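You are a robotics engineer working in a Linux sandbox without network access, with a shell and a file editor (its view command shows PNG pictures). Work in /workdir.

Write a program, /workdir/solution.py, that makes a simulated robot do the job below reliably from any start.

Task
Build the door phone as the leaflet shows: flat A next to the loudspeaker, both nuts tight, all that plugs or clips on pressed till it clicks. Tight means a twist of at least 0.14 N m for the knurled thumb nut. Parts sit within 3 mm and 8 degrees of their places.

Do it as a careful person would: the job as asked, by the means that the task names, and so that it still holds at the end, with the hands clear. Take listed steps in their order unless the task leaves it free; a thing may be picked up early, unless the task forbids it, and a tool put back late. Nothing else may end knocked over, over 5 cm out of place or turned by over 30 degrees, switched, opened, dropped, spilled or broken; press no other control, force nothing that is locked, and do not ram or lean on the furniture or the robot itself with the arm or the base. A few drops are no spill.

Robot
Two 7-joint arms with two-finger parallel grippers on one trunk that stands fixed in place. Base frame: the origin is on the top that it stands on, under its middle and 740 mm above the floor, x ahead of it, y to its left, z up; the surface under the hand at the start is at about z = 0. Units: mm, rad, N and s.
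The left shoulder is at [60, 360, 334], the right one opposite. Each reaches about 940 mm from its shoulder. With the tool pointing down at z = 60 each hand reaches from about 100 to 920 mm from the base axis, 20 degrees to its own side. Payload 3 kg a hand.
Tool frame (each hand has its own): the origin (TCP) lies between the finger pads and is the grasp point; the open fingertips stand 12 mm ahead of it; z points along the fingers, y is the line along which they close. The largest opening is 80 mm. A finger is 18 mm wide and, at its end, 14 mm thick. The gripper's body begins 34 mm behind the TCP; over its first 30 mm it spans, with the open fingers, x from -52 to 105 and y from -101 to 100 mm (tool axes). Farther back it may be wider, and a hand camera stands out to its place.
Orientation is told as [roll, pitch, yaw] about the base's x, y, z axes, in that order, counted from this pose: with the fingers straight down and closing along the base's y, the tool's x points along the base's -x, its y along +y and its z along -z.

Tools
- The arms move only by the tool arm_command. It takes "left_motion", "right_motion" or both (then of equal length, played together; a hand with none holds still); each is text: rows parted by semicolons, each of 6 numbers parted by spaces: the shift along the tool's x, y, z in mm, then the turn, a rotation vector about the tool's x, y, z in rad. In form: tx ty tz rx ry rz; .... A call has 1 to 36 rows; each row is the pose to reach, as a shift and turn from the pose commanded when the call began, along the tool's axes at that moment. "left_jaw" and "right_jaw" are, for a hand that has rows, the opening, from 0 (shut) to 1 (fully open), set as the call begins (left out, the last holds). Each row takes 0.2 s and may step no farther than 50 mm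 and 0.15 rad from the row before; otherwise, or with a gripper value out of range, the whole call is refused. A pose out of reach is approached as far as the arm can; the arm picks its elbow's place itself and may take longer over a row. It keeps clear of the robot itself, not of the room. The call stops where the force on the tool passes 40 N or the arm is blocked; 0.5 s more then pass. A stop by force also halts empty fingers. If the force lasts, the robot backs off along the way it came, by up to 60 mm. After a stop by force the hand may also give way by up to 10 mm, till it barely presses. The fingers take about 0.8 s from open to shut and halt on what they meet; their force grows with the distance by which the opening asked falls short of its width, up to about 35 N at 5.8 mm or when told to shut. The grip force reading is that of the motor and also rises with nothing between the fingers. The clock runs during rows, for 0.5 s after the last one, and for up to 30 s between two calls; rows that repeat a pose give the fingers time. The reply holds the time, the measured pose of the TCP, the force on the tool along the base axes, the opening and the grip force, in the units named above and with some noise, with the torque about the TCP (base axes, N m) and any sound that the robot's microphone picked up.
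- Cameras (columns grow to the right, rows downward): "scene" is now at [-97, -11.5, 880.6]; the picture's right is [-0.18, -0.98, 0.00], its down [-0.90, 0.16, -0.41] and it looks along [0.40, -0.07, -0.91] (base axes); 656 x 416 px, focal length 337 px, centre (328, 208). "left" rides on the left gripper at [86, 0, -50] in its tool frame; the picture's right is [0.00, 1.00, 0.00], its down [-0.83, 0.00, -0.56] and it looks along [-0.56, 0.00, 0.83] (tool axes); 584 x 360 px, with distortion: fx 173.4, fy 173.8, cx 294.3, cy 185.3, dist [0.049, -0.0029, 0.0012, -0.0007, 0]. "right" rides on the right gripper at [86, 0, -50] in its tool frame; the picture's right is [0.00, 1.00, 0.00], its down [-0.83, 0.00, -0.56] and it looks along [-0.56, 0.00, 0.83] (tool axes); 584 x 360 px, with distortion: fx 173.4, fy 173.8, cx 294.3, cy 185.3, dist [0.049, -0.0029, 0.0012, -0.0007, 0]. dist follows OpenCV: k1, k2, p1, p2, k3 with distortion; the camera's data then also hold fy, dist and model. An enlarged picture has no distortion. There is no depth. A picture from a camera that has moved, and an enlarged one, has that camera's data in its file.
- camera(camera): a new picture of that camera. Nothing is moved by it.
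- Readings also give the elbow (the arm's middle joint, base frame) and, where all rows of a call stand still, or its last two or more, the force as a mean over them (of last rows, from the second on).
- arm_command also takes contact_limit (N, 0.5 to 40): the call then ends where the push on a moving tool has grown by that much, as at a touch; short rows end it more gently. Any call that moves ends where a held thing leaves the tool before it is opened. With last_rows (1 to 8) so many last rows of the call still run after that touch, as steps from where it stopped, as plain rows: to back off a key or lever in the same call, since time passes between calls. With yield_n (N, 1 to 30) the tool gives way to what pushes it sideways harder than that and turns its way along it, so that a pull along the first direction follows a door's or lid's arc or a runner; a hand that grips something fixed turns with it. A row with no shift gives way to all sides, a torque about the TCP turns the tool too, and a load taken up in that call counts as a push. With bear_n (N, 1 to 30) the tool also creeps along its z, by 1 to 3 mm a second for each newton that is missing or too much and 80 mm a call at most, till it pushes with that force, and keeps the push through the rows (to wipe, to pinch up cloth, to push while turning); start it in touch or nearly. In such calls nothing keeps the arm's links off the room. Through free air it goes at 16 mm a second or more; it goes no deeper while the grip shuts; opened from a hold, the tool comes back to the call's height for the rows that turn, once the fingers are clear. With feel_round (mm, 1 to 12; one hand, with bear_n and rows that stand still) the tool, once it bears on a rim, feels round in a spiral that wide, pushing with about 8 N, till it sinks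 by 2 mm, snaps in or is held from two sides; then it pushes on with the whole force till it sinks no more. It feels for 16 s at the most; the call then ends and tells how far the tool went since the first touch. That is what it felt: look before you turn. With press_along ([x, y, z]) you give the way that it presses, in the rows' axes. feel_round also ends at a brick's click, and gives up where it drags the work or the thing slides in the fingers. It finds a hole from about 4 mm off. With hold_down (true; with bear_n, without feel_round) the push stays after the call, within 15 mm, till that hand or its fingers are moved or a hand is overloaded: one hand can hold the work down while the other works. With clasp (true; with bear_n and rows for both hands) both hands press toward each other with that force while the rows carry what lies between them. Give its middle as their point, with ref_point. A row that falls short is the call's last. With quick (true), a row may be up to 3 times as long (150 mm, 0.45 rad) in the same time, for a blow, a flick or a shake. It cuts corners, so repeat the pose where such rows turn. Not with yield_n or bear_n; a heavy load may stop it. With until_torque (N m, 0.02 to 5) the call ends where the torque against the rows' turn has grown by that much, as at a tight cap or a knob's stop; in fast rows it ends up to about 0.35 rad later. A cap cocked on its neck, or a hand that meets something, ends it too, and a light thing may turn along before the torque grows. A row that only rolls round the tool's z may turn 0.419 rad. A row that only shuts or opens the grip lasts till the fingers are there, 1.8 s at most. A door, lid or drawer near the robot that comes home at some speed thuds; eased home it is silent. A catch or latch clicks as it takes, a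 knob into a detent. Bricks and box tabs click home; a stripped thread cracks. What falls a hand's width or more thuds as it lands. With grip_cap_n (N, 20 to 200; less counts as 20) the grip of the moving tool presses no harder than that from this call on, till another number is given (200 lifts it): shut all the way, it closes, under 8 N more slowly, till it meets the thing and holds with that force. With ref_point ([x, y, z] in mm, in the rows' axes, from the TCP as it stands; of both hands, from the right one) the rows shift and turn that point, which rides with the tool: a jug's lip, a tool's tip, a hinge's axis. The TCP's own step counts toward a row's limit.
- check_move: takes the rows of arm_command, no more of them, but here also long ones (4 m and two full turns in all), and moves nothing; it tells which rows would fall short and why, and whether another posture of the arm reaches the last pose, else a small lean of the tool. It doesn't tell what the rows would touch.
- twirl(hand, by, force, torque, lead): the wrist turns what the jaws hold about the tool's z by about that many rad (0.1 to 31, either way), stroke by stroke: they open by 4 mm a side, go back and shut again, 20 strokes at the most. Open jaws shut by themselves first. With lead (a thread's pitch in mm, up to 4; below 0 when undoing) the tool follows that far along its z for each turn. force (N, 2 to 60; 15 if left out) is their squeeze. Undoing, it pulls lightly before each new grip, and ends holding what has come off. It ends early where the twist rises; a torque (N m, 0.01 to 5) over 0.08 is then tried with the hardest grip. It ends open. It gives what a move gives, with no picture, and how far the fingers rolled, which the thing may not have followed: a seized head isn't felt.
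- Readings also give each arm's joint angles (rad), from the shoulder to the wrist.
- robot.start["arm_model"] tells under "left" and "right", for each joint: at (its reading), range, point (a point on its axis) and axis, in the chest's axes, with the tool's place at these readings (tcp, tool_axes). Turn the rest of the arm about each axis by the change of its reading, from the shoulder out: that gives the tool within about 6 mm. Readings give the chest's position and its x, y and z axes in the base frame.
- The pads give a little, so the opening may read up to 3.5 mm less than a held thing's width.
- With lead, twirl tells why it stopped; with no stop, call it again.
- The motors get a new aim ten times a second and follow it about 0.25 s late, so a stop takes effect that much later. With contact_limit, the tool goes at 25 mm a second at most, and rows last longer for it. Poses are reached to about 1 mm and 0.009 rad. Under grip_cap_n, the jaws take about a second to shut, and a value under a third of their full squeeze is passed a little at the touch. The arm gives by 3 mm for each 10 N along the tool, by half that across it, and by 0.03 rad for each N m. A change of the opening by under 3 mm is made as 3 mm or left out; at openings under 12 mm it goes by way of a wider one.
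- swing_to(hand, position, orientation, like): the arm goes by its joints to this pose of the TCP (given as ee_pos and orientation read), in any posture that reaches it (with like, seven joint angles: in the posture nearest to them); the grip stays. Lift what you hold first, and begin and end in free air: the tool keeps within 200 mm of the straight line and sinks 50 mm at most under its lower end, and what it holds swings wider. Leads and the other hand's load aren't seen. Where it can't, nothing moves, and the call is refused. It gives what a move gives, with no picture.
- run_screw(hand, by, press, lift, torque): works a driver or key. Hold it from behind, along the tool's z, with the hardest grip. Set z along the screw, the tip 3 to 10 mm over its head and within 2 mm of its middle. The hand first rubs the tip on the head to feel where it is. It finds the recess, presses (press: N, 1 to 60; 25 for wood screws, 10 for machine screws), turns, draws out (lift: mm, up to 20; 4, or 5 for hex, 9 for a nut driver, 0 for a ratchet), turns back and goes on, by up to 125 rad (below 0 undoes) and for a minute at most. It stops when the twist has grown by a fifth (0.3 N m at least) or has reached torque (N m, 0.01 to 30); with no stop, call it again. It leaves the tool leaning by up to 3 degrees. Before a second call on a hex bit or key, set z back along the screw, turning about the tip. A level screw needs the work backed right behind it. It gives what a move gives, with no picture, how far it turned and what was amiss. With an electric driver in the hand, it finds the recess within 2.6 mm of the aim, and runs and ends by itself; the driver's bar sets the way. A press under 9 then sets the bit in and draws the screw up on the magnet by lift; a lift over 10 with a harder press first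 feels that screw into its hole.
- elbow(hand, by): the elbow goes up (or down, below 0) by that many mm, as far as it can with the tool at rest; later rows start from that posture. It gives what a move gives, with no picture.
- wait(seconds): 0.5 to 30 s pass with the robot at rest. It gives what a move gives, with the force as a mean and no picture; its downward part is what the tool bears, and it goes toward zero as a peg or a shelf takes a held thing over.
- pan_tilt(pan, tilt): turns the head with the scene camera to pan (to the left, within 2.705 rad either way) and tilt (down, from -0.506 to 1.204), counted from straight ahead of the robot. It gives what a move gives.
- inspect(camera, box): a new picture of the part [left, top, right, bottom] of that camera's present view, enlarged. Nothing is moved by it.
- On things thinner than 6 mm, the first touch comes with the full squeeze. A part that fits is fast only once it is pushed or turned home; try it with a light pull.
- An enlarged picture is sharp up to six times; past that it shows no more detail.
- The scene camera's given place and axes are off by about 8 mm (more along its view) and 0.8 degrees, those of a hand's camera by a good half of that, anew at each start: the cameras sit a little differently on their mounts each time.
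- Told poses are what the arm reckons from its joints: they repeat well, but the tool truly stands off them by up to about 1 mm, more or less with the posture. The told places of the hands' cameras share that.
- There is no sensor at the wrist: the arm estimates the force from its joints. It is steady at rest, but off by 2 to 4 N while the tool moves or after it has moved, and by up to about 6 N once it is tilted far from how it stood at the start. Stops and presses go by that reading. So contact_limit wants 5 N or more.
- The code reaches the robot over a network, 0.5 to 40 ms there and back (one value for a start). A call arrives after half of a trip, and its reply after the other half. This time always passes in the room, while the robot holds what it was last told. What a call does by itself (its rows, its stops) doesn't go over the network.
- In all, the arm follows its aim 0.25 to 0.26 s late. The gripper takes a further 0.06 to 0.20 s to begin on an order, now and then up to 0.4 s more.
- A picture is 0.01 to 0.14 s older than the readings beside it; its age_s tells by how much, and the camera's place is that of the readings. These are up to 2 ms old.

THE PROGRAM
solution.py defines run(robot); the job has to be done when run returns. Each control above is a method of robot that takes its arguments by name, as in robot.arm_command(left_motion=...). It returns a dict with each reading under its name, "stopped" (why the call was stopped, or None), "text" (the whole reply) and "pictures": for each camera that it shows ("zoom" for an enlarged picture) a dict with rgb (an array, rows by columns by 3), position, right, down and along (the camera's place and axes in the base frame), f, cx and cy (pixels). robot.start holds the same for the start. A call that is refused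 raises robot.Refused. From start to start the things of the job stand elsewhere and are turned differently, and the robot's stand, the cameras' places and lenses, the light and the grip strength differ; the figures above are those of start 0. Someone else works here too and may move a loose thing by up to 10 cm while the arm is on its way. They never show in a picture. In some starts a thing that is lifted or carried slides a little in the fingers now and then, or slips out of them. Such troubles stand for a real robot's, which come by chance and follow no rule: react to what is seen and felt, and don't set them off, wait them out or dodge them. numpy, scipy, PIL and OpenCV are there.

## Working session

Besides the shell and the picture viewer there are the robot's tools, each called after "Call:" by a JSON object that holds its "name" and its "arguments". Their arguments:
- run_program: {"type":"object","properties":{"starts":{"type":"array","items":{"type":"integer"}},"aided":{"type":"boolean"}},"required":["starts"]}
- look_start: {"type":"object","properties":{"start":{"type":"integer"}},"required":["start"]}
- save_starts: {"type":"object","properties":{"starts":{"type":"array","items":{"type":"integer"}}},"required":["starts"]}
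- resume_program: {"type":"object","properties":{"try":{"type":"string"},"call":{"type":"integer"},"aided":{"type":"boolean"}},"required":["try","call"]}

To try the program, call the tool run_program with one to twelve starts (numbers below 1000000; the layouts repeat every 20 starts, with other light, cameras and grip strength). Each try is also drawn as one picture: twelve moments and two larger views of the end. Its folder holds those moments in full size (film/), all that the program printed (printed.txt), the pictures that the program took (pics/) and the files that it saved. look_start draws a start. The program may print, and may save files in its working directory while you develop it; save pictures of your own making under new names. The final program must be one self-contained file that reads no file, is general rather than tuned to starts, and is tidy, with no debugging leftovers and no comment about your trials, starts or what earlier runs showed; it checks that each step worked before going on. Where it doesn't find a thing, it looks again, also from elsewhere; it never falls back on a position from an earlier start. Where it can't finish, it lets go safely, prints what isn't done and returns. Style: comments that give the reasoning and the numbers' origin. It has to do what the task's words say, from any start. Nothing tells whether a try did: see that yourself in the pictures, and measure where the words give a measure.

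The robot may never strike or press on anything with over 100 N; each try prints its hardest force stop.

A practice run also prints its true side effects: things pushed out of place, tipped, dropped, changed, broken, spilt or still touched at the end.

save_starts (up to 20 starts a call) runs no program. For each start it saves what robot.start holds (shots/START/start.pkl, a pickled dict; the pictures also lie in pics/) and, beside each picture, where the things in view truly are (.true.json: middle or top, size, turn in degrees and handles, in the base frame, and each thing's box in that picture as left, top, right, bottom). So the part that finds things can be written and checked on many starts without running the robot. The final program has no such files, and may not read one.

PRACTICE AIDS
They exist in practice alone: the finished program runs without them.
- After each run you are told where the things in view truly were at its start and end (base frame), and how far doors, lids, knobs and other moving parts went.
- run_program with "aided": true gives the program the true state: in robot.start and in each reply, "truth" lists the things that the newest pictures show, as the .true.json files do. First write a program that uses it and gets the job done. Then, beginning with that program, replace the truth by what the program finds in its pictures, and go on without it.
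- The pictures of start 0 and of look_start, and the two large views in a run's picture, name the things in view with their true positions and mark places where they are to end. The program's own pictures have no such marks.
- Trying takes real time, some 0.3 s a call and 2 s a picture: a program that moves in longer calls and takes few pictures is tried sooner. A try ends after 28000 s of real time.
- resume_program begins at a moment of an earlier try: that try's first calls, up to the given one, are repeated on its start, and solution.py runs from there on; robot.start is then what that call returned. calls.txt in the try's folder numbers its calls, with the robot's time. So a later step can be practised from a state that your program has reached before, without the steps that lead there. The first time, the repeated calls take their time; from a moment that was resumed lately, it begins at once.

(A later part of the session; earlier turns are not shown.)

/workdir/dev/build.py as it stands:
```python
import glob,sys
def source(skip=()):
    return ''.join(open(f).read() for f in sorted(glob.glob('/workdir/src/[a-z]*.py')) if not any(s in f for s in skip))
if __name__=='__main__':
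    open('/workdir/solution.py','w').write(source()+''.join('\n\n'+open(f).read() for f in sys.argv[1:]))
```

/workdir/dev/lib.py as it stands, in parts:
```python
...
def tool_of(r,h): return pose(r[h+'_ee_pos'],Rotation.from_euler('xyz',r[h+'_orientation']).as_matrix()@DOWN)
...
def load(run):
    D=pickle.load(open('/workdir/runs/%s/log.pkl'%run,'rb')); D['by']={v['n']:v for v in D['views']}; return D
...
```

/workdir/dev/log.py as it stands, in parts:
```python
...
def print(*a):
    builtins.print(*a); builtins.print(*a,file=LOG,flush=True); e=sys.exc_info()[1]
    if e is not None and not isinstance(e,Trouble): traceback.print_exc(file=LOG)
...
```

```bash
cd /workdir && python3 dev/tr.py 037 | head -120; cat dev/t11.py dev/t12.py; ls /tmp/push_*.pkl /tmp/pf.pkl
```

```text
##### 037_start44
56 75 survey: missing [] low [('rain hood', 0.47)] {}
116 179 > arm_c r [340.1 -24.2 39.] F [-4.3 -2.1 4.2] the right tool went since the first touch: [-0.3, -1.9, -0.3] / it sank and bears again, or is  {dspeaker}
202 288 hold 0.84 change [0.16 0.02 -2.98 0 -0.02 0] err[0.4 1.1 0.6] tilt 1/1 yaw -89/-90 { plate B}
340 475 == press_home (737s) {ell push}
559 1085 hold 0.83 change [3.23 -0.06 -1.59 0.01 0.08 0] err[-1.2 -2. -2.7] tilt 4/0 {ns bezel}
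559 1085 chassis [341.41 -67.02 8.07] change [-2.16 0.91 0.57] 0.72/465 {ns bezel}
571 1101 == press_home (1841s) {ns bezel}
582 1115 chassis [341.05 -69.05 7.3] change [2.02 -0.36 -0.77] 0.88/396 {ns bezel}
593 1131 hold 0.65 change [0.76 0.45 -3.53 0 0 0.01] err[-0.5 -0.7 -1.5] tilt 0/1 yaw -143/-144 {ain hood}
The door phone is built.
614 1157 end (1943s) cpu 156s 517MB {ain hood}
refused swings 1 {'take': 15, 'seat_part': 14, 'hand_over': 3, 'press_home': 2, 'set_down': 1}
##### 037_start46
name plate B: the left hand didn't get hold of the name plate B
212 310 == hunt (475s) { plate B}
The door phone is built.
675 1249 end (2042s) cpu 165s 574MB {ain hood}
refused swings 1 {'take': 20, 'set_down': 5, 'seat_part': 14, 'hunt': 1, 'hand_over': 3}
##### 037_start49
54 70 survey: missing [] low [('rain hood', 0.42)] {}
363 505 == press_home (770s) {ell push}
The door phone is built.
598 1140 end (1906s) cpu 144s 498MB {ain hood}
refused swings 0 {'take': 15, 'seat_part': 14, 'set_down': 1, 'hand_over': 3, 'press_home': 1}
##### 037_start50
56 74 survey: missing [] low [('camera module', 0.4), ('bell push', 0.48), ('bell push', 0.39)] {}
60 110 look l True True 0.60 [241. 100.6 17.5] moved 15.7 err[0 -0.4 0.5] tilt 45/45 yaw 10/10 {a module}
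68 124 look r False True 0.64 [243.5 100.9 16.2] moved 1.0 err[2.5 -0.1 -0.8] tilt 46/45 yaw 10/10 {a module}
173 261 hold 0.86 change [1.78 0.26 0.46 -0.01 -0.11 0] err[-0.4 -0.4 -0.7] tilt 6/5 yaw 78/78 { plate A}
344 486 hold 0.82 change [-2.67 0.12 -1.8 0.02 -0.04 0] err[1.9 -1. -1.5] tilt 2/1 {ell push}
519 872 chassis [339.86 30.24 8.32] change [-0.97 -2.45 -0.01] 0.91/537 {humb nut}
584 1115 hold 0.62 change [-2.81 -0.03 -2.82 0 -0.01 0] err[-1.9 -2. -3.2] tilt 0/0 yaw 41/42 {ain hood}
589 1122 hold 0.59 change [0.38 1.28 0.29 0 0 0] err[1.8 2.2 -3.5] tilt 0/1 yaw -89/-90 {ain hood}
593 1125 hold 0.57 change [0.12 -0.49 -0.23 0 0 0] err[1. 2.8 -2.9] tilt 0/1 yaw -90/-90 {ain hood}
601 1140 > arm_c r [341.3 157.6 63.7] F [0 1.2 3.3] the right tool went since the first touch: [1.3, 4.1, -28.6] / it sank and bears again, or is hel {ain hood}
603 1142 == press_home (1913s) {ain hood}
617 1160 == press_home (1945s) {ain hood}
631 1176 SITS True 0.54 [1.1 -0.26 0.78] err[0 -3.1 -1.] tilt 1/0 yaw -91/-91 {ain hood}
rain hood: the rain hood didn't click
634 1180 look r True True 0.60 [341.3 137. 39.1] moved 0.4 err[0.3 -3. -0.9] tilt 1/0 yaw -91/-91 {ain hood}
636 1182 look r False True 0.53 [341.1 136.5 38.8] moved 0.6 err[0.1 -3.5 -1.2] tilt 1/0 yaw -91/-91 {ain hood}
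The door phone is built.
674 1228 end (2082s) cpu 156s 543MB {ain hood}
refused swings 5 {'take': 16, 'seat_part': 16, 'hand_over': 3, 'set_down': 1, 'press_home': 2}
##### 037_start51
54 74 survey: missing [] low [('bell push', 0.41)] {}
122 189 look r True True 0.75 [241.1 235. 10.6] moved 4.3 err[0.1 1. -0.4] tilt 9/10 yaw 13/14 {b reader}
338 486 hold 0.73 change [-1.69 -0.88 -2.81 -0.01 -0.07 0] err[-0.1 0.3 -3.1] tilt 66/62 {ell push}
620 1187 == press_home (1967s) {ain hood}
634 1206 == press_home (2004s) {ain hood}
The door phone is built.
652 1229 end (2050s) cpu 155s 538MB {ain hood}
refused swings 1 {'take': 16, 'seat_part': 14, 'set_down': 2, 'hand_over': 3, 'press_home': 2}
##### 037_start52
53 70 survey: missing [] low [('rain hood', 0.49)] {}
The door phone is built.
615 1173 end (2068s) cpu 172s 569MB {ain hood}
refused swings 1 {'take': 16, 'set_down': 2, 'seat_part': 14, 'hand_over': 3}
##### 037_start53
55 72 survey: missing [] low [('bell push', 0.5)] {}
58 107 look r True True 0.69 [194.8 257.5 19.] moved 6.2 err[0.8 1.5 0] tilt 32/33 yaw -142/-143 {a module}
117 186 look r False True 0.69 [304.7 216.5 17.1] moved 27.6 err[-12.3 8.5 0.1] tilt 0/0 {dspeaker}
119 190 look r False True 0.71 [326.2 202.5 17.] moved 25.7 err[1.2 0.5 0] tilt 0/0 {dspeaker}
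160 240 hold 0.92 change [0.77 1.17 0.68 0.08 0 0.02] err[0.8 -0.2 -0.5] tilt 0/0 yaw -89/-90 {b reader}
name plate A: the left hand didn't get hold of the name plate A
192 287 == hunt (466s) { plate A}
589 1142 > arm_c l [289.1 119.9 61.6] F [1. 3.9 3.1] the left tool went since the first touch: [-1.8, -0.4, 0.0] / it sank and bears again, or is hel {ns bezel}
589 1142 inserted False [-1.86 -0.01 4.41] miss [0.1 -0.6] [-0.5 0] [0.2 0.3] [0.1 0.1] {ns bezel}
lens bezel: the lens bezel didn't go in
641 1206 == press_home (2116s) {ain hood}
The door phone is built.
656 1226 end (2147s) cpu 169s 515MB {ain hood}
refused swings 2 {'take': 16, 'set_down': 1, 'seat_part': 15, 'hunt': 1, 'hand_over': 4, 'press_home': 1}
##### 037_start54
55 74 survey: missing [] low [('rain hood', 0.39), ('bell push', 0.44)] {}
bell push: the left hand didn't get hold of the bell push
376 532 == hunt (794s) {ell push}
bell push: the bell push isn't where it was
384 548 == hunt (809s) {ell push}
402 563 survey: missing [] low [('rain hood', 0.5), ('bell push', 0.42)] {ell push}
405 587 look r True True 0.45 [524.5 -71. 15.5] moved 12.7 err[124.5 72. -0.5] tilt 89/90 {ell push}
407 589 look r False False 0.45 [524.5 -71. 15.5] moved 0.0 err[124.5 72. -0.5] tilt 89/90 {ell push}
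bell push: the bell push isn't where it was
407 589 == hunt (865s) {ell push}
426 607 survey: missing ['bell push'] low [('rain hood', 0.45)] {ell push}
426 607 survey: missing [] low [('rain hood', 0.45), ('bell push', 0.44)] {ell push}
431 634 look l True False 0.44 [315.3 -113.7 15.5] moved 0.0 err[-84.7 29.3 -0.5] tilt 90/90 {ell push}
bell push: the bell push isn't where it was
431 634 == hunt (921s) {ell push}
449 644 survey: missing ['bell push'] low [('rain hood', 0.39)] {ell push}
449 644 survey: missing [] low [('rain hood', 0.39), ('bell push', 0.44)] {ell push}
451 667 look r True False 0.44 [325.1 29.4 36.5] moved 0.0 err[0.1 23.4 3.5] tilt 28/0 {ell push}
bell push: the bell push isn't where it was
451 667 == hunt (974s) {ell push}
469 680 survey: missing [] low [('rain hood', 0.5), ('bell push', 0.42)] {ell push}
473 706 look l True False 0.42 [525.3 -89.5 15.5] moved 0.0 err[125.3 53.5 -0.5] tilt 90/90 {ell push}
bell push: the bell push isn't where it was
473 706 == hunt (1024s) {ell push}
491 722 survey: missing [] low [('rain hood', 0.44), ('bell push', 0.37)] {ell push}
493 735 look r True False 0.37 [531.7 -114.2 6.5] moved 0.0 err[131.7 28.8 -9.5] tilt 90/90 {ell push}
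bell push: the bell push isn't where it was
493 735 == hunt (1062s) {ell push}
509 744 survey: missing ['bell push'] low [('rain hood', 0.38)] {ell push}
509 744 survey: missing [] low [('rain hood', 0.38), ('bell push', 0.41)] {ell push}
512 771 look r True False 0.41 [308.2 100.7 15.5] moved 0.0 err[-16.8 94.7 -17.5] tilt 89/0 {ell push}
bell push: the bell push isn't where it was
512 771 == hunt (1112s) {ell push}
531 786 survey: missing ['bell push'] low [('rain hood', 0.5)] {ell push}
531 786 survey: missing [] low [('rain hood', 0.5), ('bell push', 0.41)] {ell push}
534 808 look r True False 0.41 [366.4 173.7 15.5] moved 0.0 err[41.4 167.7 -17.5] tilt 90/0 {ell push}
bell push: the bell push isn't where it was
534 808 == hunt (1164s) {ell push}
553 826 survey: missing ['bell push'] low [('rain hood', 0.45)] {ell push}
553 826 survey: missing [] low [('rain hood', 0.45), ('bell push', 0.44)] {ell push}
557 848 look l True False 0.44 [368.9 -112.6 15.5] moved 0.0 err[-31.1 30.4 -0.5] tilt 89/90 {ell push}
bell push: the bell push isn't where it was
557 848 == hunt (1220s) {ell push}
575 859 survey: missing ['bell push'] low [('rain hood', 0.39)] {ell push}
575 859 survey: missing [] low [('rain hood', 0.39), ('bell push', 0.49)] {ell push}
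from lib import *
R=pickle.load(open('/tmp/push_even.pkl','rb'))+pickle.load(open('/tmp/push_odd.pkl','rb')); O=[]; shape=PUSH.shape
for tag,lab,c,f,ch,s in R:
    v=View(*c); m=place(f,shape.middle); fit=fit_edges(shape,f,[v],leeway(f,np.eye(3),[.1]*3,[.001]*3),(0.7,)); doubt=3*shape.radius
    line=((v.eye-m)@f[:3,:3]@SIGHT_LINES.T).argmax(); marks,tang,paints=stencil(shape,line); maps,sh=v.cues(m,.65)
    P=place(f,marks); px=v.project(P); al=v.project(P[:64]+tang@f[:3,:3].T)-px[:64]; ways=np.round(np.arctan2(-al[:,0],al[:,1])/np.pi*8).astype(int)%8
    cc=np.clip(np.round((px+.5)*sh-.5).astype(int)+MARGIN,0,np.array(maps.shape[:0:-1])-1); x=maps[np.r_[ways,paints],cc[:,1],cc[:,0]]/255
    E,F,Rm=np.split(x,[64,112]); pf,pr=paints[:48],paints[48:]; g=lambda a,k,d:a[k].mean() if k.any() else d
    D,C=PAINT_MAP['dark'],PAINT_MAP['chrome']
    here=stencil_scores(shape,v,f[None],grid_shifts(1,.5),.65).max(); ring_=np.array([turn(EZ*k*np.pi/12)@EX*9 for k in range(24)])
    off=stencil_scores(shape,v,f[None],ring_,.65).max()
    L=v.sample(px[None,64:112])[0].mean(-1)
    O.append((tag,lab,[(fit.found*fit.length+.3*doubt)/(fit.length+doubt),E.mean(),g(F,pf==D,0),g(Rm,pr==D,.5),g(F,pf==C,0),g(Rm,pr==C,0),here,off,np.log((np.percentile(L[pf==C],85)+30)/(np.median(L[pf==D])+30)) if (pf==D).any() and (pf==C).any() else 0]))
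pickle.dump(O,open('/tmp/pf.pkl','wb'))
import pickle,numpy as np
np.set_printoptions(precision=2,suppress=True,linewidth=170)
O=pickle.load(open('/tmp/pf.pkl','rb')); X=np.array([o[2] for o in O]); y=np.array([o[1] for o in O])==1; g=np.array([o[0][:3] for o in O])
print('edges E Fd Rd Fc Rc here off contrast')
for k in ('far','any','nea'):
    for l in (1,0): s=X[(g==k)&(y==l)]; print(k,l,np.percentile(s,5 if l else 50,0),np.percentile(s,50 if l else 95,0))
def rep(n,s): print(n,*['%s T%s F%s'%(k,np.sort(s[(g==k)&y])[:3],np.sort(s[(g==k)&~y])[::-1][:3]) for k in ('far','any','nea')])
e,E,Fd,Rd,Fc,Rc,here,off,con=X.T
rep('base',.65*e+.35*here); rep('off ',.6*e+.4*(here-off*.8)+.08); rep('min ',.6*e+.2*E+.2*np.minimum(Fd-Rd,Fc-Rc/2)); rep('mul ',.6*e+.2*E+.25*(Fd*(1-Rd))*Fc); rep('both',.5*e+.15*E+.2*(Fd*(1-Rd))*Fc+.3*(here-off))
b=.65*e+.35*here
print(np.sort(con[y])[:8],np.sort(Rd[y])[::-1][:8])
for n,s in (('con',b-.3*np.clip(.65-con,0,1)),('Rd',b-.15*Rd),('conRd',b-.3*np.clip(.65-con,0,1)-.15*Rd),('Fd',b-.2*(1-Fd*(1-Rd))+.04)):
    rep(n,s); print('    false >.36:',[int(((g==k)&~y&(s>.36)).sum()) for k in ('far','any','nea')],[O[i][0] for i in np.argsort(-s*~y)[:5]])
print([int(((g==k)&~y&(b>.36)).sum()) for k in ('far','any','nea')])
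/tmp/pf.pkl
/tmp/push_even.pkl
/tmp/push_odd.pklException ignored on flushing sys.stdout:
BrokenPipeError: [Errno 32] Broken pipe
```

```bash
cd /workdir && cat dev/p.sh; bash dev/p.sh 037_start46 200 214 | cut -c1-260; echo; bash dev/p.sh 037_start53 182 194 | cut -c1-260; echo; bash dev/p.sh 037_start54 365 378 | cut -c1-260
```

```text
# p.sh RUN [from] [to]: compact log
awk -v a=${2:-0} -v b=${3:-99999} '{ if ($1 ~ /^[0-9]+$/) n=$1; if (n>=a && n<=b) print }' $(ls /workdir/runs/$1/log.txt /workdir/runs/$1/printed.txt 2>/dev/null | head -1) | sed -E "s/array\(//g; s/ +/ /g; s/\[ /[/g; s/ \]/]/g; s/stopped in row [0-9]+ \((left|right) hand\): //; s/, as far along as the tool got//; s/swing_to was refused: //; s/; nothing moved//; s/-?0\. /0 /g; s/-?0\.\]/0]/g" | cut -c1-${W:-170}
 200 289 chassis [339.79 80.48 8.99] change [0.11 -0.14 0.36] 0.91/549
 200 289 SITS True 0.87 [0.46 0.16 0.7] err[-1. -0.4 0.2] tilt 2/0 yaw -89/-89
 200 289 == take name plate B (458s)
 204 299 look l True True 0.71 [422.1 -297.5 12.3] moved 0.5 err[-0.9 0.5 -0.7] tilt 0/0 yaw 159/160
 207 302 look l False True 0.70 [422.2 -297.7 12.2] moved 0.2 err[-0.8 0.3 -0.8] tilt 0/0 yaw 159/160
name plate B: the left hand didn't get hold of the name plate B
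 212 310 == hunt (475s)

 186 278 look l True True 0.67 [294.1 -354.8 6.6] moved 1.0 err[1.1 0.2 -0.4] tilt 90/90 yaw -155/10
 188 280 look l False True 0.68 [293.8 -355. 6.5] moved 0.4 err[0.8 0 -0.5] tilt 90/90 yaw -155/10
 190 285 > arm_c l [291.7 -356.8 24.] F [-1.7 0.8 0.7] TOUCH
name plate A: the left hand didn't get hold of the name plate A
 192 287 == hunt (466s)

 366 519 hold 0.79 change [-0.04 -0.19 0.15 0 0 0] err[-1.2 -0.5 -0.1] tilt 0/2
 366 519 chassis [340.11 29.41 9.17] change [0.06 0.12 0.04] 0.91/430
 369 523 > arm_c r [323.9 6.3 53.5] F [-0.6 0.8 -1.1] TOUCH
 372 527 > arm_c r [324.7 6.3 52.1] F [-4.2 -6.9 16.1] heard: snap
 372 527 pressed 33.0 F [-3.8 -7.8 16.] left -0.1
 373 528 inserted True [0.62 -0.12 -0.11] miss [0.1 0.3] [0.2 -0.3] [-0.2 0] [-0.2 -0.1]
 376 532 chassis [340.3 29.6 8.86] change [-0.19 0.19 -0.31] 0.93/471
 376 532 SITS True 0.71 [-0.03 -0.27 0.64] err[-0.7 -0.4 0.5] tilt 1/0
 376 532 == hunt (794s)
```

```bash
cd /workdir && cat dev/log.py
```

```text
# dev wrapper: logs, records views, saves states for resume
import pickle,time,traceback
np.set_printoptions(precision=2,suppress=True,linewidth=170)
class G: n=0; views=[]; states={}; truth=[]; t0=time.time(); depth=0; rig=None; picture=None
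RESUME=globals().get('RESUME'); LIMIT=globals().get('LIMIT',99)
import builtins,sys
LOG=open('log.txt','w')
def say(*a): builtins.print('%4d %4.0f'%(G.n,G.rig.reading['time_s']),'  '*G.depth+' '.join(str(x) for x in a),flush=True,file=LOG)
def print(*a):
    builtins.print(*a); builtins.print(*a,file=LOG,flush=True); e=sys.exc_info()[1]
    if e is not None and not isinstance(e,Trouble): traceback.print_exc(file=LOG)
_call=Rig.call
def _c(self,name,**a):
    G.n+=1
    try: r=_call(self,name,**a)
    except Refused as t:
        if name=='swing_to': say('REFUSED swing',a['hand'][0],np.round(a['position']),np.round(a['like'],2),str(t)[41:70] if 'no way there' not in str(t) else '')
        else: say('REFUSED',str(t)[:150])
        raise
    if name=='inspect': G.picture=r['pictures']['zoom']; G.truth=r.get('truth') or []
    extra=[l for l in r['text'].split('\n') if not l.startswith(('left_','right_','chest','head ','time','stops so')) and 'joints allow' not in l and name!='inspect']
    if extra:
        h=a.get('hand') or ('left' if 'left_motion' in a else 'right')
        say('>',name[:5],h[0],self.tool(h)[:3,3].round(1),'F',self.force(h),' / '.join(extra).replace('the force on the tool changed by as much as was asked; the commanded pose now lies on the row\'s line','TOUCH')[:260])
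    return r
Rig.call=_c
_view=Rig.view
def _v(self,camera,point,half):
    v=_view(self,camera,point,half); P=dict(G.picture); P['rgb']=cv2.imencode('.jpg',P['rgb'],[1,97])[1]
    G.views.append(dict(n=G.n,camera=camera,point=point,half=half,picture=P,frame=v.frame,truth=G.truth,reading={k:x for k,x in self.reading.items() if k not in('pictures','text','truth')},state=state(self)))
    return v
Rig.view=_v
def pp(p): return None if p is None else dict(p.__dict__,kind=KINDS.index(p.kind))
def state(rig):
    s=rig.scene
    return dict(chassis=s.chassis,leaflet=s.leaflet,loose=[pp(p) for p in s.loose],seated=[(KINDS.index(k),x) for k,x in s.seated],held=pp(rig.held),corr=dict(rig.corrections),gains=dict(rig.gains),lost_at=s.lost_at,failed=list(s.failed))
def restore(rig,d):
    s=rig.scene; P=lambda p:None if p is None else Part(**dict(p,kind=KINDS[p['kind']]))
    s.chassis,s.leaflet,s.loose,s.seated,rig.held,rig.corrections=d['chassis'],d['leaflet'],[P(p) for p in d['loose']],tuple((KINDS[k],x) for k,x in d['seated']),P(d['held']),d['corr']
    rig.gains=d.get('gains') or {h:np.ones(3,np.float32) for h in HANDS}
    s.lost_at,s.failed=d['lost_at'],[f for f in d['failed'] if len(f)==2]
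def terr(p):
    n={'name plate A':'red','name plate B':'yellow','name plate C':'teal'}.get(p.kind.name,p.kind.name); c=[t for t in G.truth if n in t['name']]
    if not c: return ''
    t=min(c,key=lambda t:np.linalg.norm(p.middle-t['centre'])); yaw=np.degrees(np.arctan2(p.frame[1,0],p.frame[0,0]))
    return 'err%s tilt %d/%d'%((p.middle-t['centre']).round(1),np.degrees(np.arccos(np.clip(p.frame[2,2],-1,1))),t['tilt'])+(' yaw %d/%d'%(yaw,t['yaw']) if p.kind.symmetry else '')
def wrap(name,after=None,before=None):
    f=globals()[name]
    def g(*a,**k):
        x=before(*a,**k) if before else None
        r=f(*a,**k)
        if after: after(r,x,*a,**k)
        return r
    globals()[name]=g
def mark(rig,*a,**k): G.states[G.n]=state(rig)
wrap('look_at',lambda r,x,rig,hand,part,afresh:say('look',hand[0],afresh,r,'%.2f'%part.score,part.middle.round(1),'moved %.1f'%np.linalg.norm(part.middle-x),terr(part)),lambda rig,hand,part,afresh:part.middle)
wrap('measure_hold',lambda r,x,rig,view:say('hold %.2f'%rig.held.score,'change',step_between(inverse(x),inverse(rig.held.hold)),terr(rig.held)),lambda rig,view:rig.held.hold)
wrap('measure_chassis',lambda r,x,rig,view:say('chassis',rig.scene.chassis[:3,3],'change',step_between(x,rig.scene.chassis)[:3],'%.2f/%d'%(G.fit.found,G.fit.length)),lambda rig,view:rig.scene.chassis)
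wrap('track',lambda r,x,*a,**k:setattr(G,'fit',r))
wrap('close_on',lambda r,x,rig,part,pick:say('gripped',pick.hand[0],'w%.1f/%d'%(rig.opening(pick.hand),pick.width),'open +%.1f'%(pick.opening-pick.width),'lean %d/%d'%(np.degrees(lean(rig.tool(pick.hand))),np.degrees(lean(pick.hold))),pick.hold[:3,3]))
wrap('insert',lambda r,x,rig,home:say('inserted',r,(rig.tool(rig.held.hand)-home)[:3,3],'miss',*G.miss[-4:]))
wrap('tighten',lambda r,x,*a:say('tight',r))
wrap('sits_right',lambda r,x,rig,hand,part,seat:say('SITS',r,'%.2f'%part.score,place(inverse(rig.scene.seat_frame(seat)),part.frame[:3,3]),terr(part)))
wrap('survey',lambda r,x,sc,*a,**k:say('survey: missing',[k.name for k in missing_kinds(G.rig)],'low',[(p.kind.name,round(float(p.score),2)) for p in sc.loose if p.score<.5]))
for _n in ('take','carry_on','hunt'): wrap(_n,None,mark)
for _n in ('take','set_down','hand_over','seat_part','hunt','press_home','make_room','unscrew'): wrap(_n,None,lambda rig,*a,_n=_n,**k:say('==',_n,a[0].kind.name if a and hasattr(a[0],'kind') else '','(%ds)'%(time.time()-G.t0)))
_feel=Rig.feel
def _f(self,hand,target,*a,**k):
    r=_feel(self,hand,target,*a,**k); G.miss.append((self.tool(hand)-target)[:2,3].round(1)); return r
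Rig.feel=_f; G.miss=[]
_press=Rig.press
def _p(self,hand,free,force,home):
    _press(self,hand,free,force,home); say('pressed',force,'F',self.force(hand)-free,'left %.1f'%(self.tool(hand)[2,3]-home[2,3]))
Rig.press=_p
_build=build_in
def build_in(rig,kind,seat):
    if (kind,seat) in rig.scene.seated: return
    if len(rig.scene.seated)>=LIMIT: raise Trouble('limit')
    _build(rig,kind,seat)
_init=Rig.__init__; _ready=get_ready
def _i(self,robot,scene):
    G.rig=self
    if not RESUME: return _init(self,robot,scene)
    D=pickle.load(open('/workdir/runs/%s/log.pkl'%RESUME[0],'rb')); G.n=RESUME[1]
    self.robot,self.scene,self.reading,self.held,self.clicks=robot,scene,robot.start,None,0
    self.lenses,self.told_mounts=D['lenses'],D['told']; restore(self,D['states'][RESUME[1]])
Rig.__init__=_i
def get_ready(rig):
    if not RESUME: _ready(rig)
_run=run
def run(robot):
    try: _run(robot)
    finally:
        pickle.dump(dict(views=G.views,states=G.states,lenses=G.rig.lenses,told=G.rig.told_mounts),open('log.pkl','wb')); say('end (%ds) cpu %ds %dMB'%(time.time()-G.t0,time.process_time(),__import__('resource').getrusage(0).ru_maxrss//1024))
```

```bash
cd /workdir && ls runs/037_start46 runs/037_start46/pics | head -20; sed -n '206,213p' runs/037_start46/calls.txt | cut -c1-330; echo; sed -n '188,193p' runs/037_start53/calls.txt | cut -c1-330; grep -n -B8 "didn't get hold" runs/037_start54/log.txt | cut -c1-220
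```

```text
runs/037_start46:
calls.txt
film
film.png
log.pkl
log.txt
pics
printed.txt
solution.py

runs/037_start46/pics:
000_left.json
000_left.png
000_right.json
000_right.png
000_scene.json
000_scene.png
003_zoom.json
003_zoom.png
004_zoom.json
206 301.9 s arm_command
207 301.9 s inspect
208 302.8 s arm_command
209 306.1 s arm_command
210 307.6 s arm_command
211 309.1 s arm_command
212 310.0 s arm_command
213 310.9 s arm_command

188 280.3 s inspect
189 281.1 s arm_command
190 284.7 s arm_command
191 286.0 s arm_command
192 286.9 s arm_command
193 288.1 s arm_command
110- 295  412 pressed 33.0 F [-7.4 -3.3 24.4] left 0.2
111- 296  413 inserted True [-0.25  0.44  0.25] miss [0.4 0.8] [-0.2 -0.4] [-0.5  0.4] [0.  0.4]
112- 299  416 chassis [340.11  29.48   9.14] change [-0.01  0.56  0.01] 0.89/469
113- 299  416 SITS True 0.78 [-0.21 -0.27  0.77] err[-0.9 -0.2  1. ] tilt 1/0
114- 299  416 == take bell push (648s)
115- 305  429 look l True True 0.53 [ 399.5 -143.    15.5] moved 0.5 err[-0.5  0.  -0.5] tilt 90/90
116- 307  431 look l False True 0.52 [ 399.6 -143.1   15.4] moved 0.1 err[-0.4 -0.1 -0.6] tilt 89/90
117- 309  436 > arm_c l [ 403.  -148.9   29.2] F [-0.9  1.2  2.9] stopped in row 14 (left hand): TOUCH, as far along as the tool got
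118:bell push: the left hand didn't get hold of the bell push
```

```bash
cd /workdir && bash dev/p.sh 037_start46 212 232 | cut -c1-200; echo; bash dev/p.sh 037_start53 192 212 | cut -c1-200; echo;  bash dev/p.sh 037_start54 309 335 | cut -c1-200; cat dev/ov.py | head -30
```

```text
 212 310 == hunt (475s)
 215 317 == take name plate B (481s)
 218 325 look l True True 0.73 [344.7 -333.9 12.4] moved 0.6 err[-1.3 0.1 -0.6] tilt 0/0 yaw 155/155
 221 328 look l False True 0.74 [344.9 -333.8 12.4] moved 0.2 err[-1.1 0.2 -0.6] tilt 0/0 yaw 154/155
 224 333 gripped l w25.4/26 open +12.0 lean 0/0 [0 0 24.25]
 227 335 hold 0.85 change [-0.22 -0.38 -0.01 0 0 0] err[-0.6 -0.5 -0.7] tilt 0/0 yaw 154/155
 227 335 == seat_part name plate B (497s)
 231 340 hold 0.81 change [-0.34 -0.81 0.26 0 0 0] err[-0.7 -0.4 0.1] tilt 0/0 yaw -89/-90
 232 340 chassis [339.56 80.55 8.87] change [-0.07 -0.23 -0.13] 0.94/585

 192 287 == hunt (466s)
 195 293 == take name plate A (471s)
 199 300 look l True True 0.66 [293.8 -355.2 7.] moved 0.2 err[0.8 -0.2 0] tilt 90/90 yaw -135/10
 202 304 look l False True 0.70 [293.8 -355.1 7.1] moved 0.2 err[0.8 -0.1 0.1] tilt 89/90 yaw -40/10
 205 309 gripped l w25.3/26 open +7.0 lean 44/134 [11.29 0 18.86]
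 208 311 hold 0.83 change [-0.42 0.06 0.13 0 0 0] err[0.3 -0.3 0.3] tilt 90/90 yaw -170/-61
 208 311 == hand_over name plate A (491s)
 211 316 hold 0.91 change [0.04 0.12 0.68 0 0.04 0] err[0.3 0.1 -0.3] tilt 80/82 yaw 26/24

 309 436 > arm_c l [403. -148.9 29.2] F [-0.9 1.2 2.9] TOUCH
bell push: the left hand didn't get hold of the bell push
 311 438 == take bell push (674s)
 316 445 look l True True 0.55 [334.9 -225.5 15.5] moved 0.1 err[-0.1 0.5 -0.5] tilt 89/90
 318 448 look l False True 0.60 [335. -225.7 15.7] moved 0.3 err[0 0.3 -0.3] tilt 89/90
 321 453 gripped l w25.1/26 open +7.0 lean 15/90 [-10 -8.75 13.]
 324 455 hold 0.83 change [-0.2 0.26 0.69 0.01 0.01 0] err[0.5 0.1 0.2] tilt 89/90
 324 455 == set_down (697s)
 331 466 == take bell push (710s)
# ov.py RUN n n ...: overlay of the state that followed each view
from lib import *
D=load(sys.argv[1]); ns=[int(x) for x in sys.argv[2:] if x.isdigit()]; ims=[]
later=sorted([(v['n']-.5,v['state']) for v in D['views']]+list(D['states'].items()),key=lambda x:x[0])
for n in ns:
    v=D['by'][n]; w=view_of(v); st=next((s for k,s in later if k>=n),v['state']); sc=scene_of(st); items=[(assembly(sc.seated),sc.chassis)]+[(p.kind.shape,p.frame) for p in sc.loose if w.inside(w.project(p.middle),-50)]
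    p=part_of(st['held'])
    if p: F=tool_of(v['reading'],p.hand)@inverse(p.hold); items.append((p.kind.shape,F))
    if '-f' in sys.argv: items+=w.screens; w.screens=[]
    ims.append(draw(w,items if '-n' not in sys.argv else [],2))
c=2 if len(ims)<=4 else 3
sheet(ims,c,800 if c==2 else 620)
```

```bash
cd /workdir/dev && export OPENBLAS_NUM_THREADS=1 && python3 ov.py 037_start53 186 188 199 202 -f && cp v/a.png v/b.png && python3 ov.py 037_start54 305 307 -f; python3 - <<'E'
from lib import *
for run,n in (('037_start53',188),('037_start54',307)):
    D=load(run); v=D['by'][n]; print(tool_of(v['reading'],'left').round(2), v['reading']['left_joint angles'], v['reading']['left_gripper_width'], v['reading']['left_wrist_force'])
    print([(h,t[:3,3].round(1)) for h,t in D['states'][min(k for k in D['states'] if k>n)]['failed']])
E
```

```text
[[   0.74    0.52   -0.43  309.4 ]
 [   0.45   -0.85   -0.26 -344.9 ]
 [  -0.5     0.     -0.87   59.6 ]
 [   0.      0.      0.      1.  ]] [0.937, 0.997, 0.283, 1.332, 0.391, 0.831, -1.768] 32.9 [-0.6, -0.7, 1.3]
[('left', array([ 290. , -357.3,   20.3]))]
[[  -0.54    0.84   -0.01  402.9 ]
 [   0.84    0.54    0.   -148.4 ]
 [   0.     -0.     -1.     68.3 ]
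 [   0.      0.      0.      1.  ]] [0.927, 0.593, 0.051, 1.962, -0.04, 0.592, -0.002] 21.4 [1.1, 3.1, 1.2]
[('left', array([ 403. , -148.4,   23.7]))]cp: cannot stat 'v/a.png': No such file or directory
```

View /workdir/dev/v/b.png

```text
The path /workdir/dev/v/b.png does not exist. Please provide a valid path.
```

View /workdir/dev/v/a.png

```text
The path /workdir/dev/v/a.png does not exist. Please provide a valid path.
```

```bash
cd /workdir/dev && grep -n "def sheet" -A8 lib.py; ls -la /workdir/v | head
```

```text
13:def sheet(ims,cols,w=584,out='/workdir/v/a.png',rot=True):
14-    ims=[cv2.resize(i[::-1,::-1] if rot else i,(w,int(w*i.shape[0]/i.shape[1]) if i.shape[0]==i.shape[1] else int(w*360/584)),interpolation=cv2.INTER_AREA) for i in ims]
15-    while len(ims)%cols: ims.append(ims[0]*0)
16-    cv2.imwrite(out,np.vstack([np.hstack(ims[k:k+cols]) for k in range(0,len(ims),cols)]))
17-YAW=lambda d: turn(EZ*np.radians(d))
18-SURVEYS={int(f.split('start')[1].split('/')[0]):f for f in glob.glob('/workdir/runs/00[78]_start*/survey.pkl')}
19-np.set_printoptions(precision=2,suppress=True,linewidth=170)
20-def load(run):
21-    D=pickle.load(open('/workdir/runs/%s/log.pkl'%run,'rb')); D['by']={v['n']:v for v in D['views']}; return D
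total 9476
drwxr-xr-x  2 agent agent    4096 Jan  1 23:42 .
drwxr-xr-x 10 agent agent    4096 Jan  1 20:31 ..
-rw-r--r--  1 agent agent 1384934 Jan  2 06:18 a.png
-rw-r--r--  1 agent agent  773945 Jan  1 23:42 b.png
-rw-r--r--  1 agent agent 3758792 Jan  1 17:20 m0.png
-rw-r--r--  1 agent agent 3769794 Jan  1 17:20 m1.png
```

```bash
cd /workdir/dev && export OPENBLAS_NUM_THREADS=1 && cp ../v/a.png ../v/b.png && python3 ov.py 037_start53 188 202 -f
```

```text
(no output)
```

View /workdir/v/b.png

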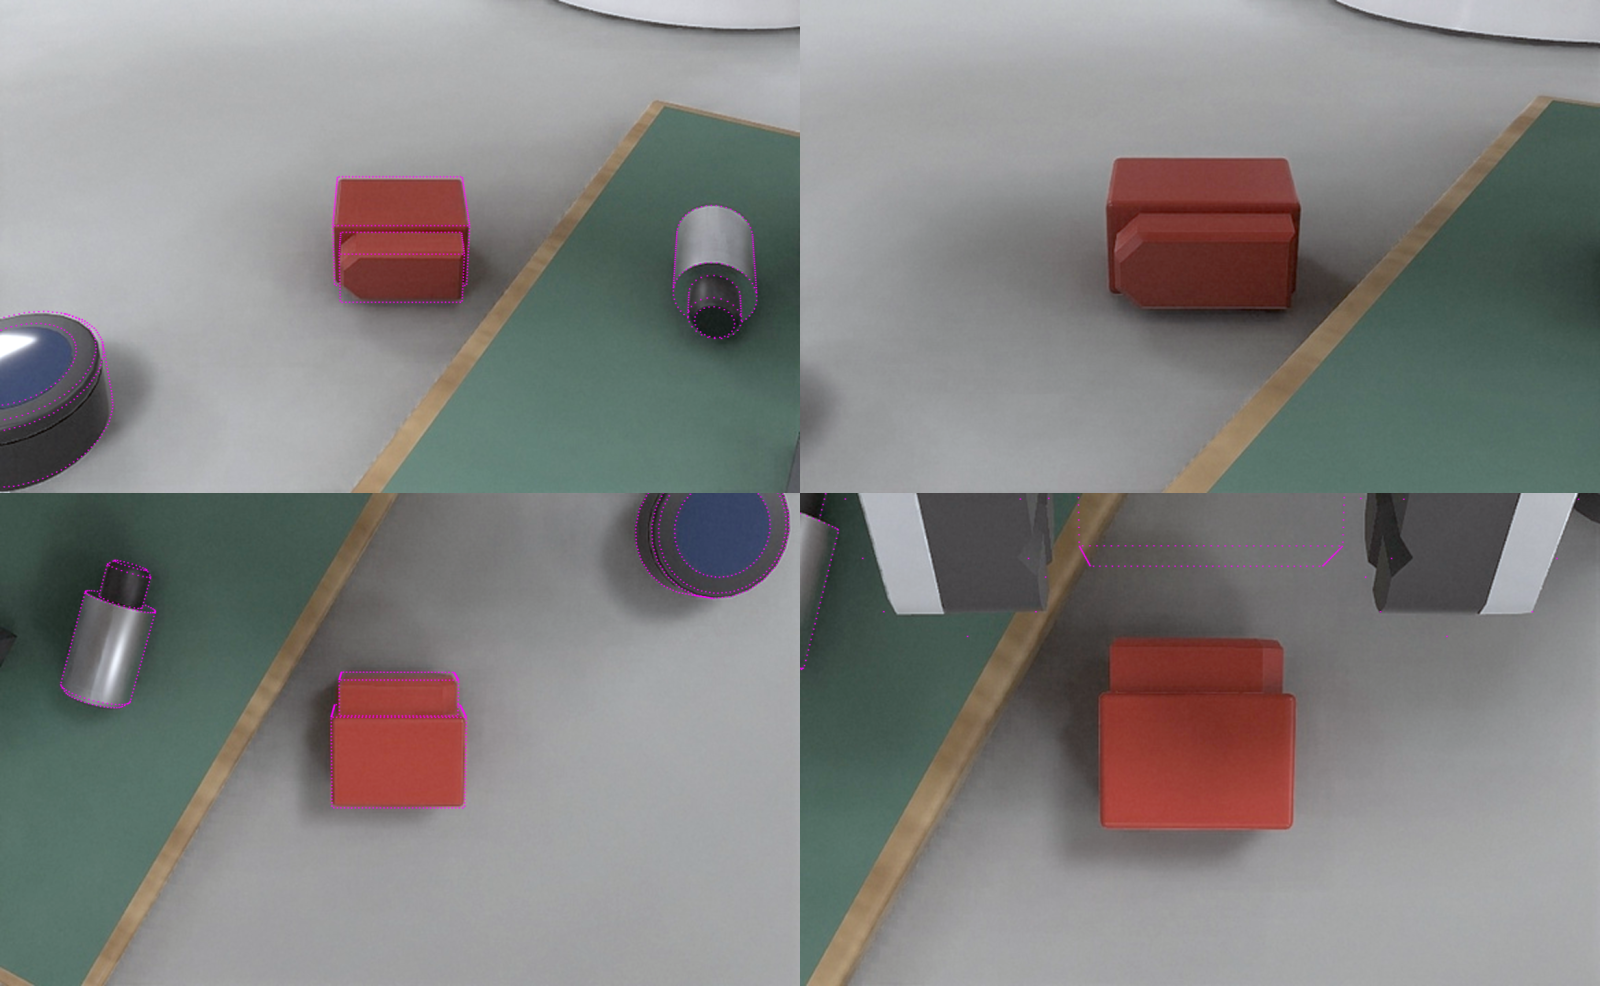

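View /workdir/v/a.png

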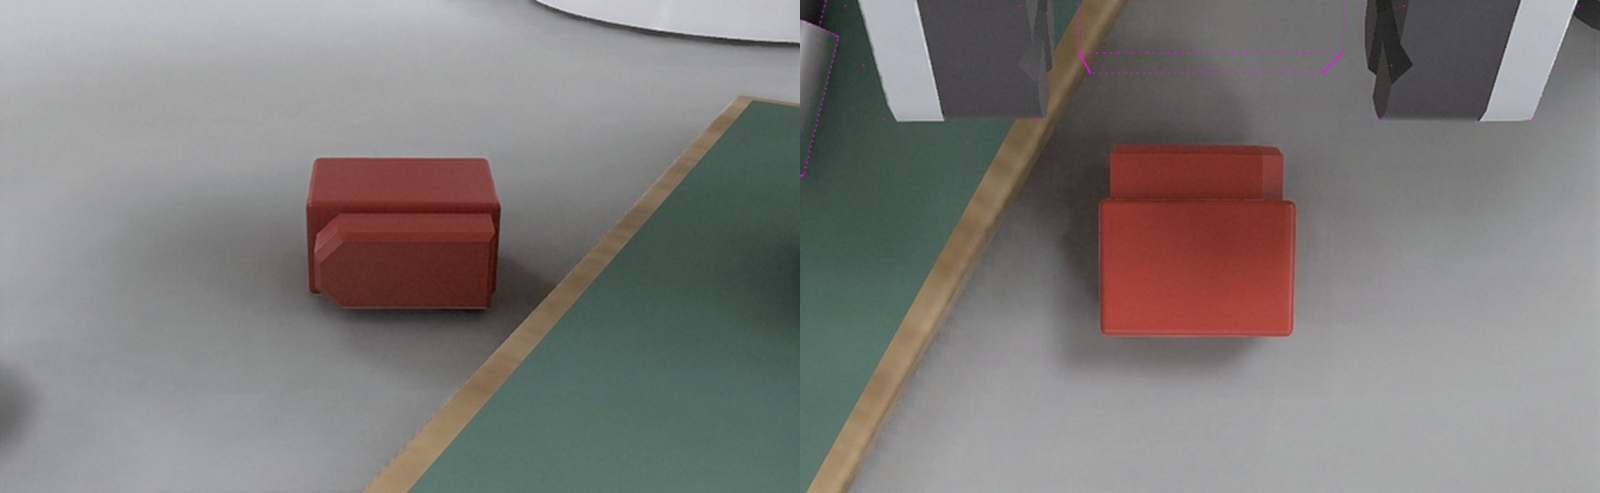

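```bash
cd /workdir/dev && export OPENBLAS_NUM_THREADS=1 && python3 ov.py 037_start54 305 307 -f; sed -n '/^class Planner/,/def seating/p' ../src/i_plan.py | head -150
```

```text
class Planner:
    """Weighs the ways to get one part to one seat. A cost of 1 is a noticeable drawback."""

    def __init__(self, rig, part, seat):
        self.rig, self.scene, self.part, self.kind, self.seat = rig, rig.scene, part, part.kind, seat
        self.room = Blocks(self.scene.blocks(without=part))
        self.answers = {}

    @remembered
    def reach(self, hand, tool):
        """The cost of swinging to above a pose and coming down to it."""
        above, joints = self.rig.posture(hand, raised(tool, SWING_HEIGHT), self.room)
        if above == np.inf:
            return above
        below, lower = self.rig.posture(hand, tool, self.room, joints)
        return 0.3 * above + 0.7 * below if below < np.inf and abs(lower[6] - joints[6]) < 1.2 else np.inf

    def crowding(self, tools, openings, least=LEAST_GAP):
        """The cost of how near the gripper comes to things, for many poses at once."""
        gaps = self.room.gap(placed_balls(tools, GRIPPER_BODY), 10) - 2
        for opening in openings:
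            near = gaps >= least
            if near.any():
                fingers = finger_balls(np.broadcast_to(opening, len(tools))[near])
                gaps[near] = np.minimum(gaps[near], self.room.gap(placed_balls(tools[near], fingers), 5))
        return np.where(gaps >= least, 1.5 * shortfall(gaps, 4.5), np.inf)

    def placing(self, hand, hold, width, frames, costs=0.0):
        """(cost, frame) of the best of these frames to put the part in."""
        tools = frames @ hold
        costs = costs + np.where(lean(tools) < STEEPEST, 3 * lean(tools) ** 2, np.inf)
        upright = np.isfinite(costs)
        if upright.any():
            # The margin is there for the error of a grip; a hold that has been measured needs less.
            least = LEAST_GAP / 3 if hold is self.part.hold else LEAST_GAP
            costs[upright] += self.crowding(tools[upright], (width, width + LET_GO), least)
        return cheapest(costs, lambda k: (self.reach(hand, tools[k]), frames[k]), 60)

    def seating(self, hand, hold, width, frame=None):
```

View /workdir/v/a.png

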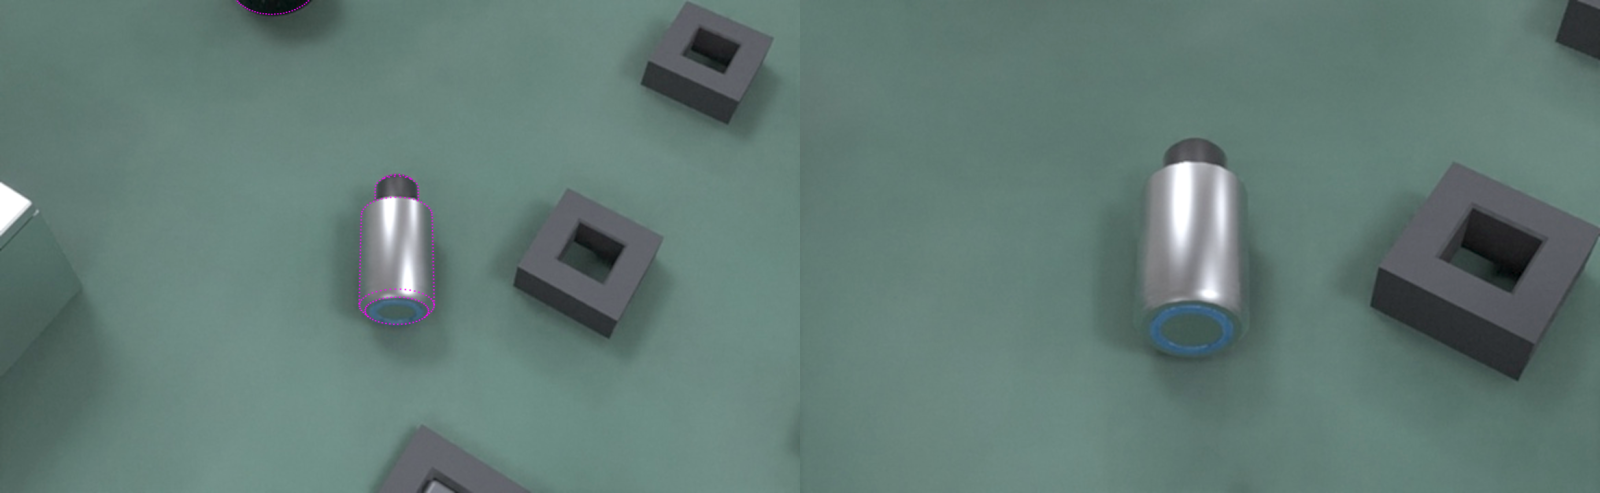

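```bash
cd /workdir && grep -n "def finger_balls" -B12 -A22 src/*.py | cut -d: -f2- | cut -c1-170; grep -n "def finger_shape" -A16 src/*.py | cut -d: -f2- | cut -c1-170; grep -n "LEAST_GAP\b.*=" src/*.py; grep -n "NESTS =" -A8 src/c_shapes.py
```

```text
src/e_arm.py-85-
src/e_arm.py-86-
src/e_arm.py-87-# A finger from its tip back to the body, as (z, inner face, outer face, half width); y counts from the pad.
src/e_arm.py-88-FINGER = ((12, 0, 14, 9), (6, 0, 15, 9), (0, 0, 15, 9), (-6, 0, 15, 9), (-12, 9, 19, 10), (-22, 14, 26, 10),
src/e_arm.py-89-          (-34, 12, 26, 10))
src/e_arm.py-90-# Points 3 mm apart on the finger's end, and round each section farther back.
src/e_arm.py-91-FINGER_POINTS = np.array([[x * half, inner + y * (outer - inner), z, 0] for z, inner, outer, half in FINGER
src/e_arm.py-92-                          for x in np.linspace(-1, 1, 7 if z == FINGERTIP else 4)
src/e_arm.py-93-                          for y in np.linspace(0, 1, 6 if z == FINGERTIP else 4)
src/e_arm.py-94-                          if z == FINGERTIP or abs(x) == 1 or y in (0, 1)])
src/e_arm.py-95-
src/e_arm.py-96-
97:def finger_balls(opening):
src/e_arm.py-98-    one = FINGER_POINTS + np.multiply.outer(opening, [[0, 0.5, 0, 0]])
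src/e_arm.py-99-    return np.concatenate([one, one * [1, -1, 1, 1]], -2)
src/e_arm.py-100-
src/e_arm.py-101-

src/e_arm.py-103-    return [block((2 * half, outer - inner), low, high, (0, side * (opening + inner + outer) / 2))
src/e_arm.py-104-            for side in (-1, 1) for low, high, inner, outer, half in ((-6, 12, 0, 15, 9), (-34, -6, 4, 26, 10))]
src/e_arm.py-105-
src/e_arm.py-106-

src/e_arm.py-108-    faces = []

src/e_arm.py-110-        items = ["dark"]
:-1]:
src/e_arm.py-112-            items += [rect(2 * half, outer - inner, z, (0, side * (opening + inner + outer) / 2)), "dark"]
src/e_arm.py-113-        faces += sweep(*items)
src/e_arm.py-114-    return Shape(faces, spacing=50)
src/e_arm.py-115-
src/e_arm.py-116-

3, 3], frame[..., :3, :3], balls)
src/e_arm.py-119-
107:def finger_shape(opening):
src/e_arm.py-108-    faces = []

src/e_arm.py-110-        items = ["dark"]
:-1]:
src/e_arm.py-112-            items += [rect(2 * half, outer - inner, z, (0, side * (opening + inner + outer) / 2)), "dark"]
src/e_arm.py-113-        faces += sweep(*items)
src/e_arm.py-114-    return Shape(faces, spacing=50)
src/e_arm.py-115-
src/e_arm.py-116-

3, 3], frame[..., :3, :3], balls)
src/e_arm.py-119-
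src/e_arm.py-120-

 balls round the upper arm, the forearm and the wrist; and the tool."""
src/e_arm.py-123-    q = mirrored(hand, np.atleast_2d(joints))
src/i_plan.py:9:LEAST_GAP = 1.2  # mm; the arm and the pictures are good to about 1 mm together
102:NESTS = ([((30, 38), (19, 27), (-315, -20)), ((32, 32), (21, 21), (-250, -20))]
103-         + [((20, 20), (8.5, 8.5), (x, 25)) for x in (190, 245, 300)]
104-         + [((23, 35), (12, 24), (x, -35)) for x in (190, 245, 300)])
105-NEST_HEIGHT, CRADLE, BOARD_MIDDLE = 8, (297, 79), (0, 50)
106-
107-
108-def nest_faces():
109-    faces = socket(rect, CRADLE, (287, 69), 0, 4, "dark", (0, 0))
110-    for outer, hole, at in NESTS:
```

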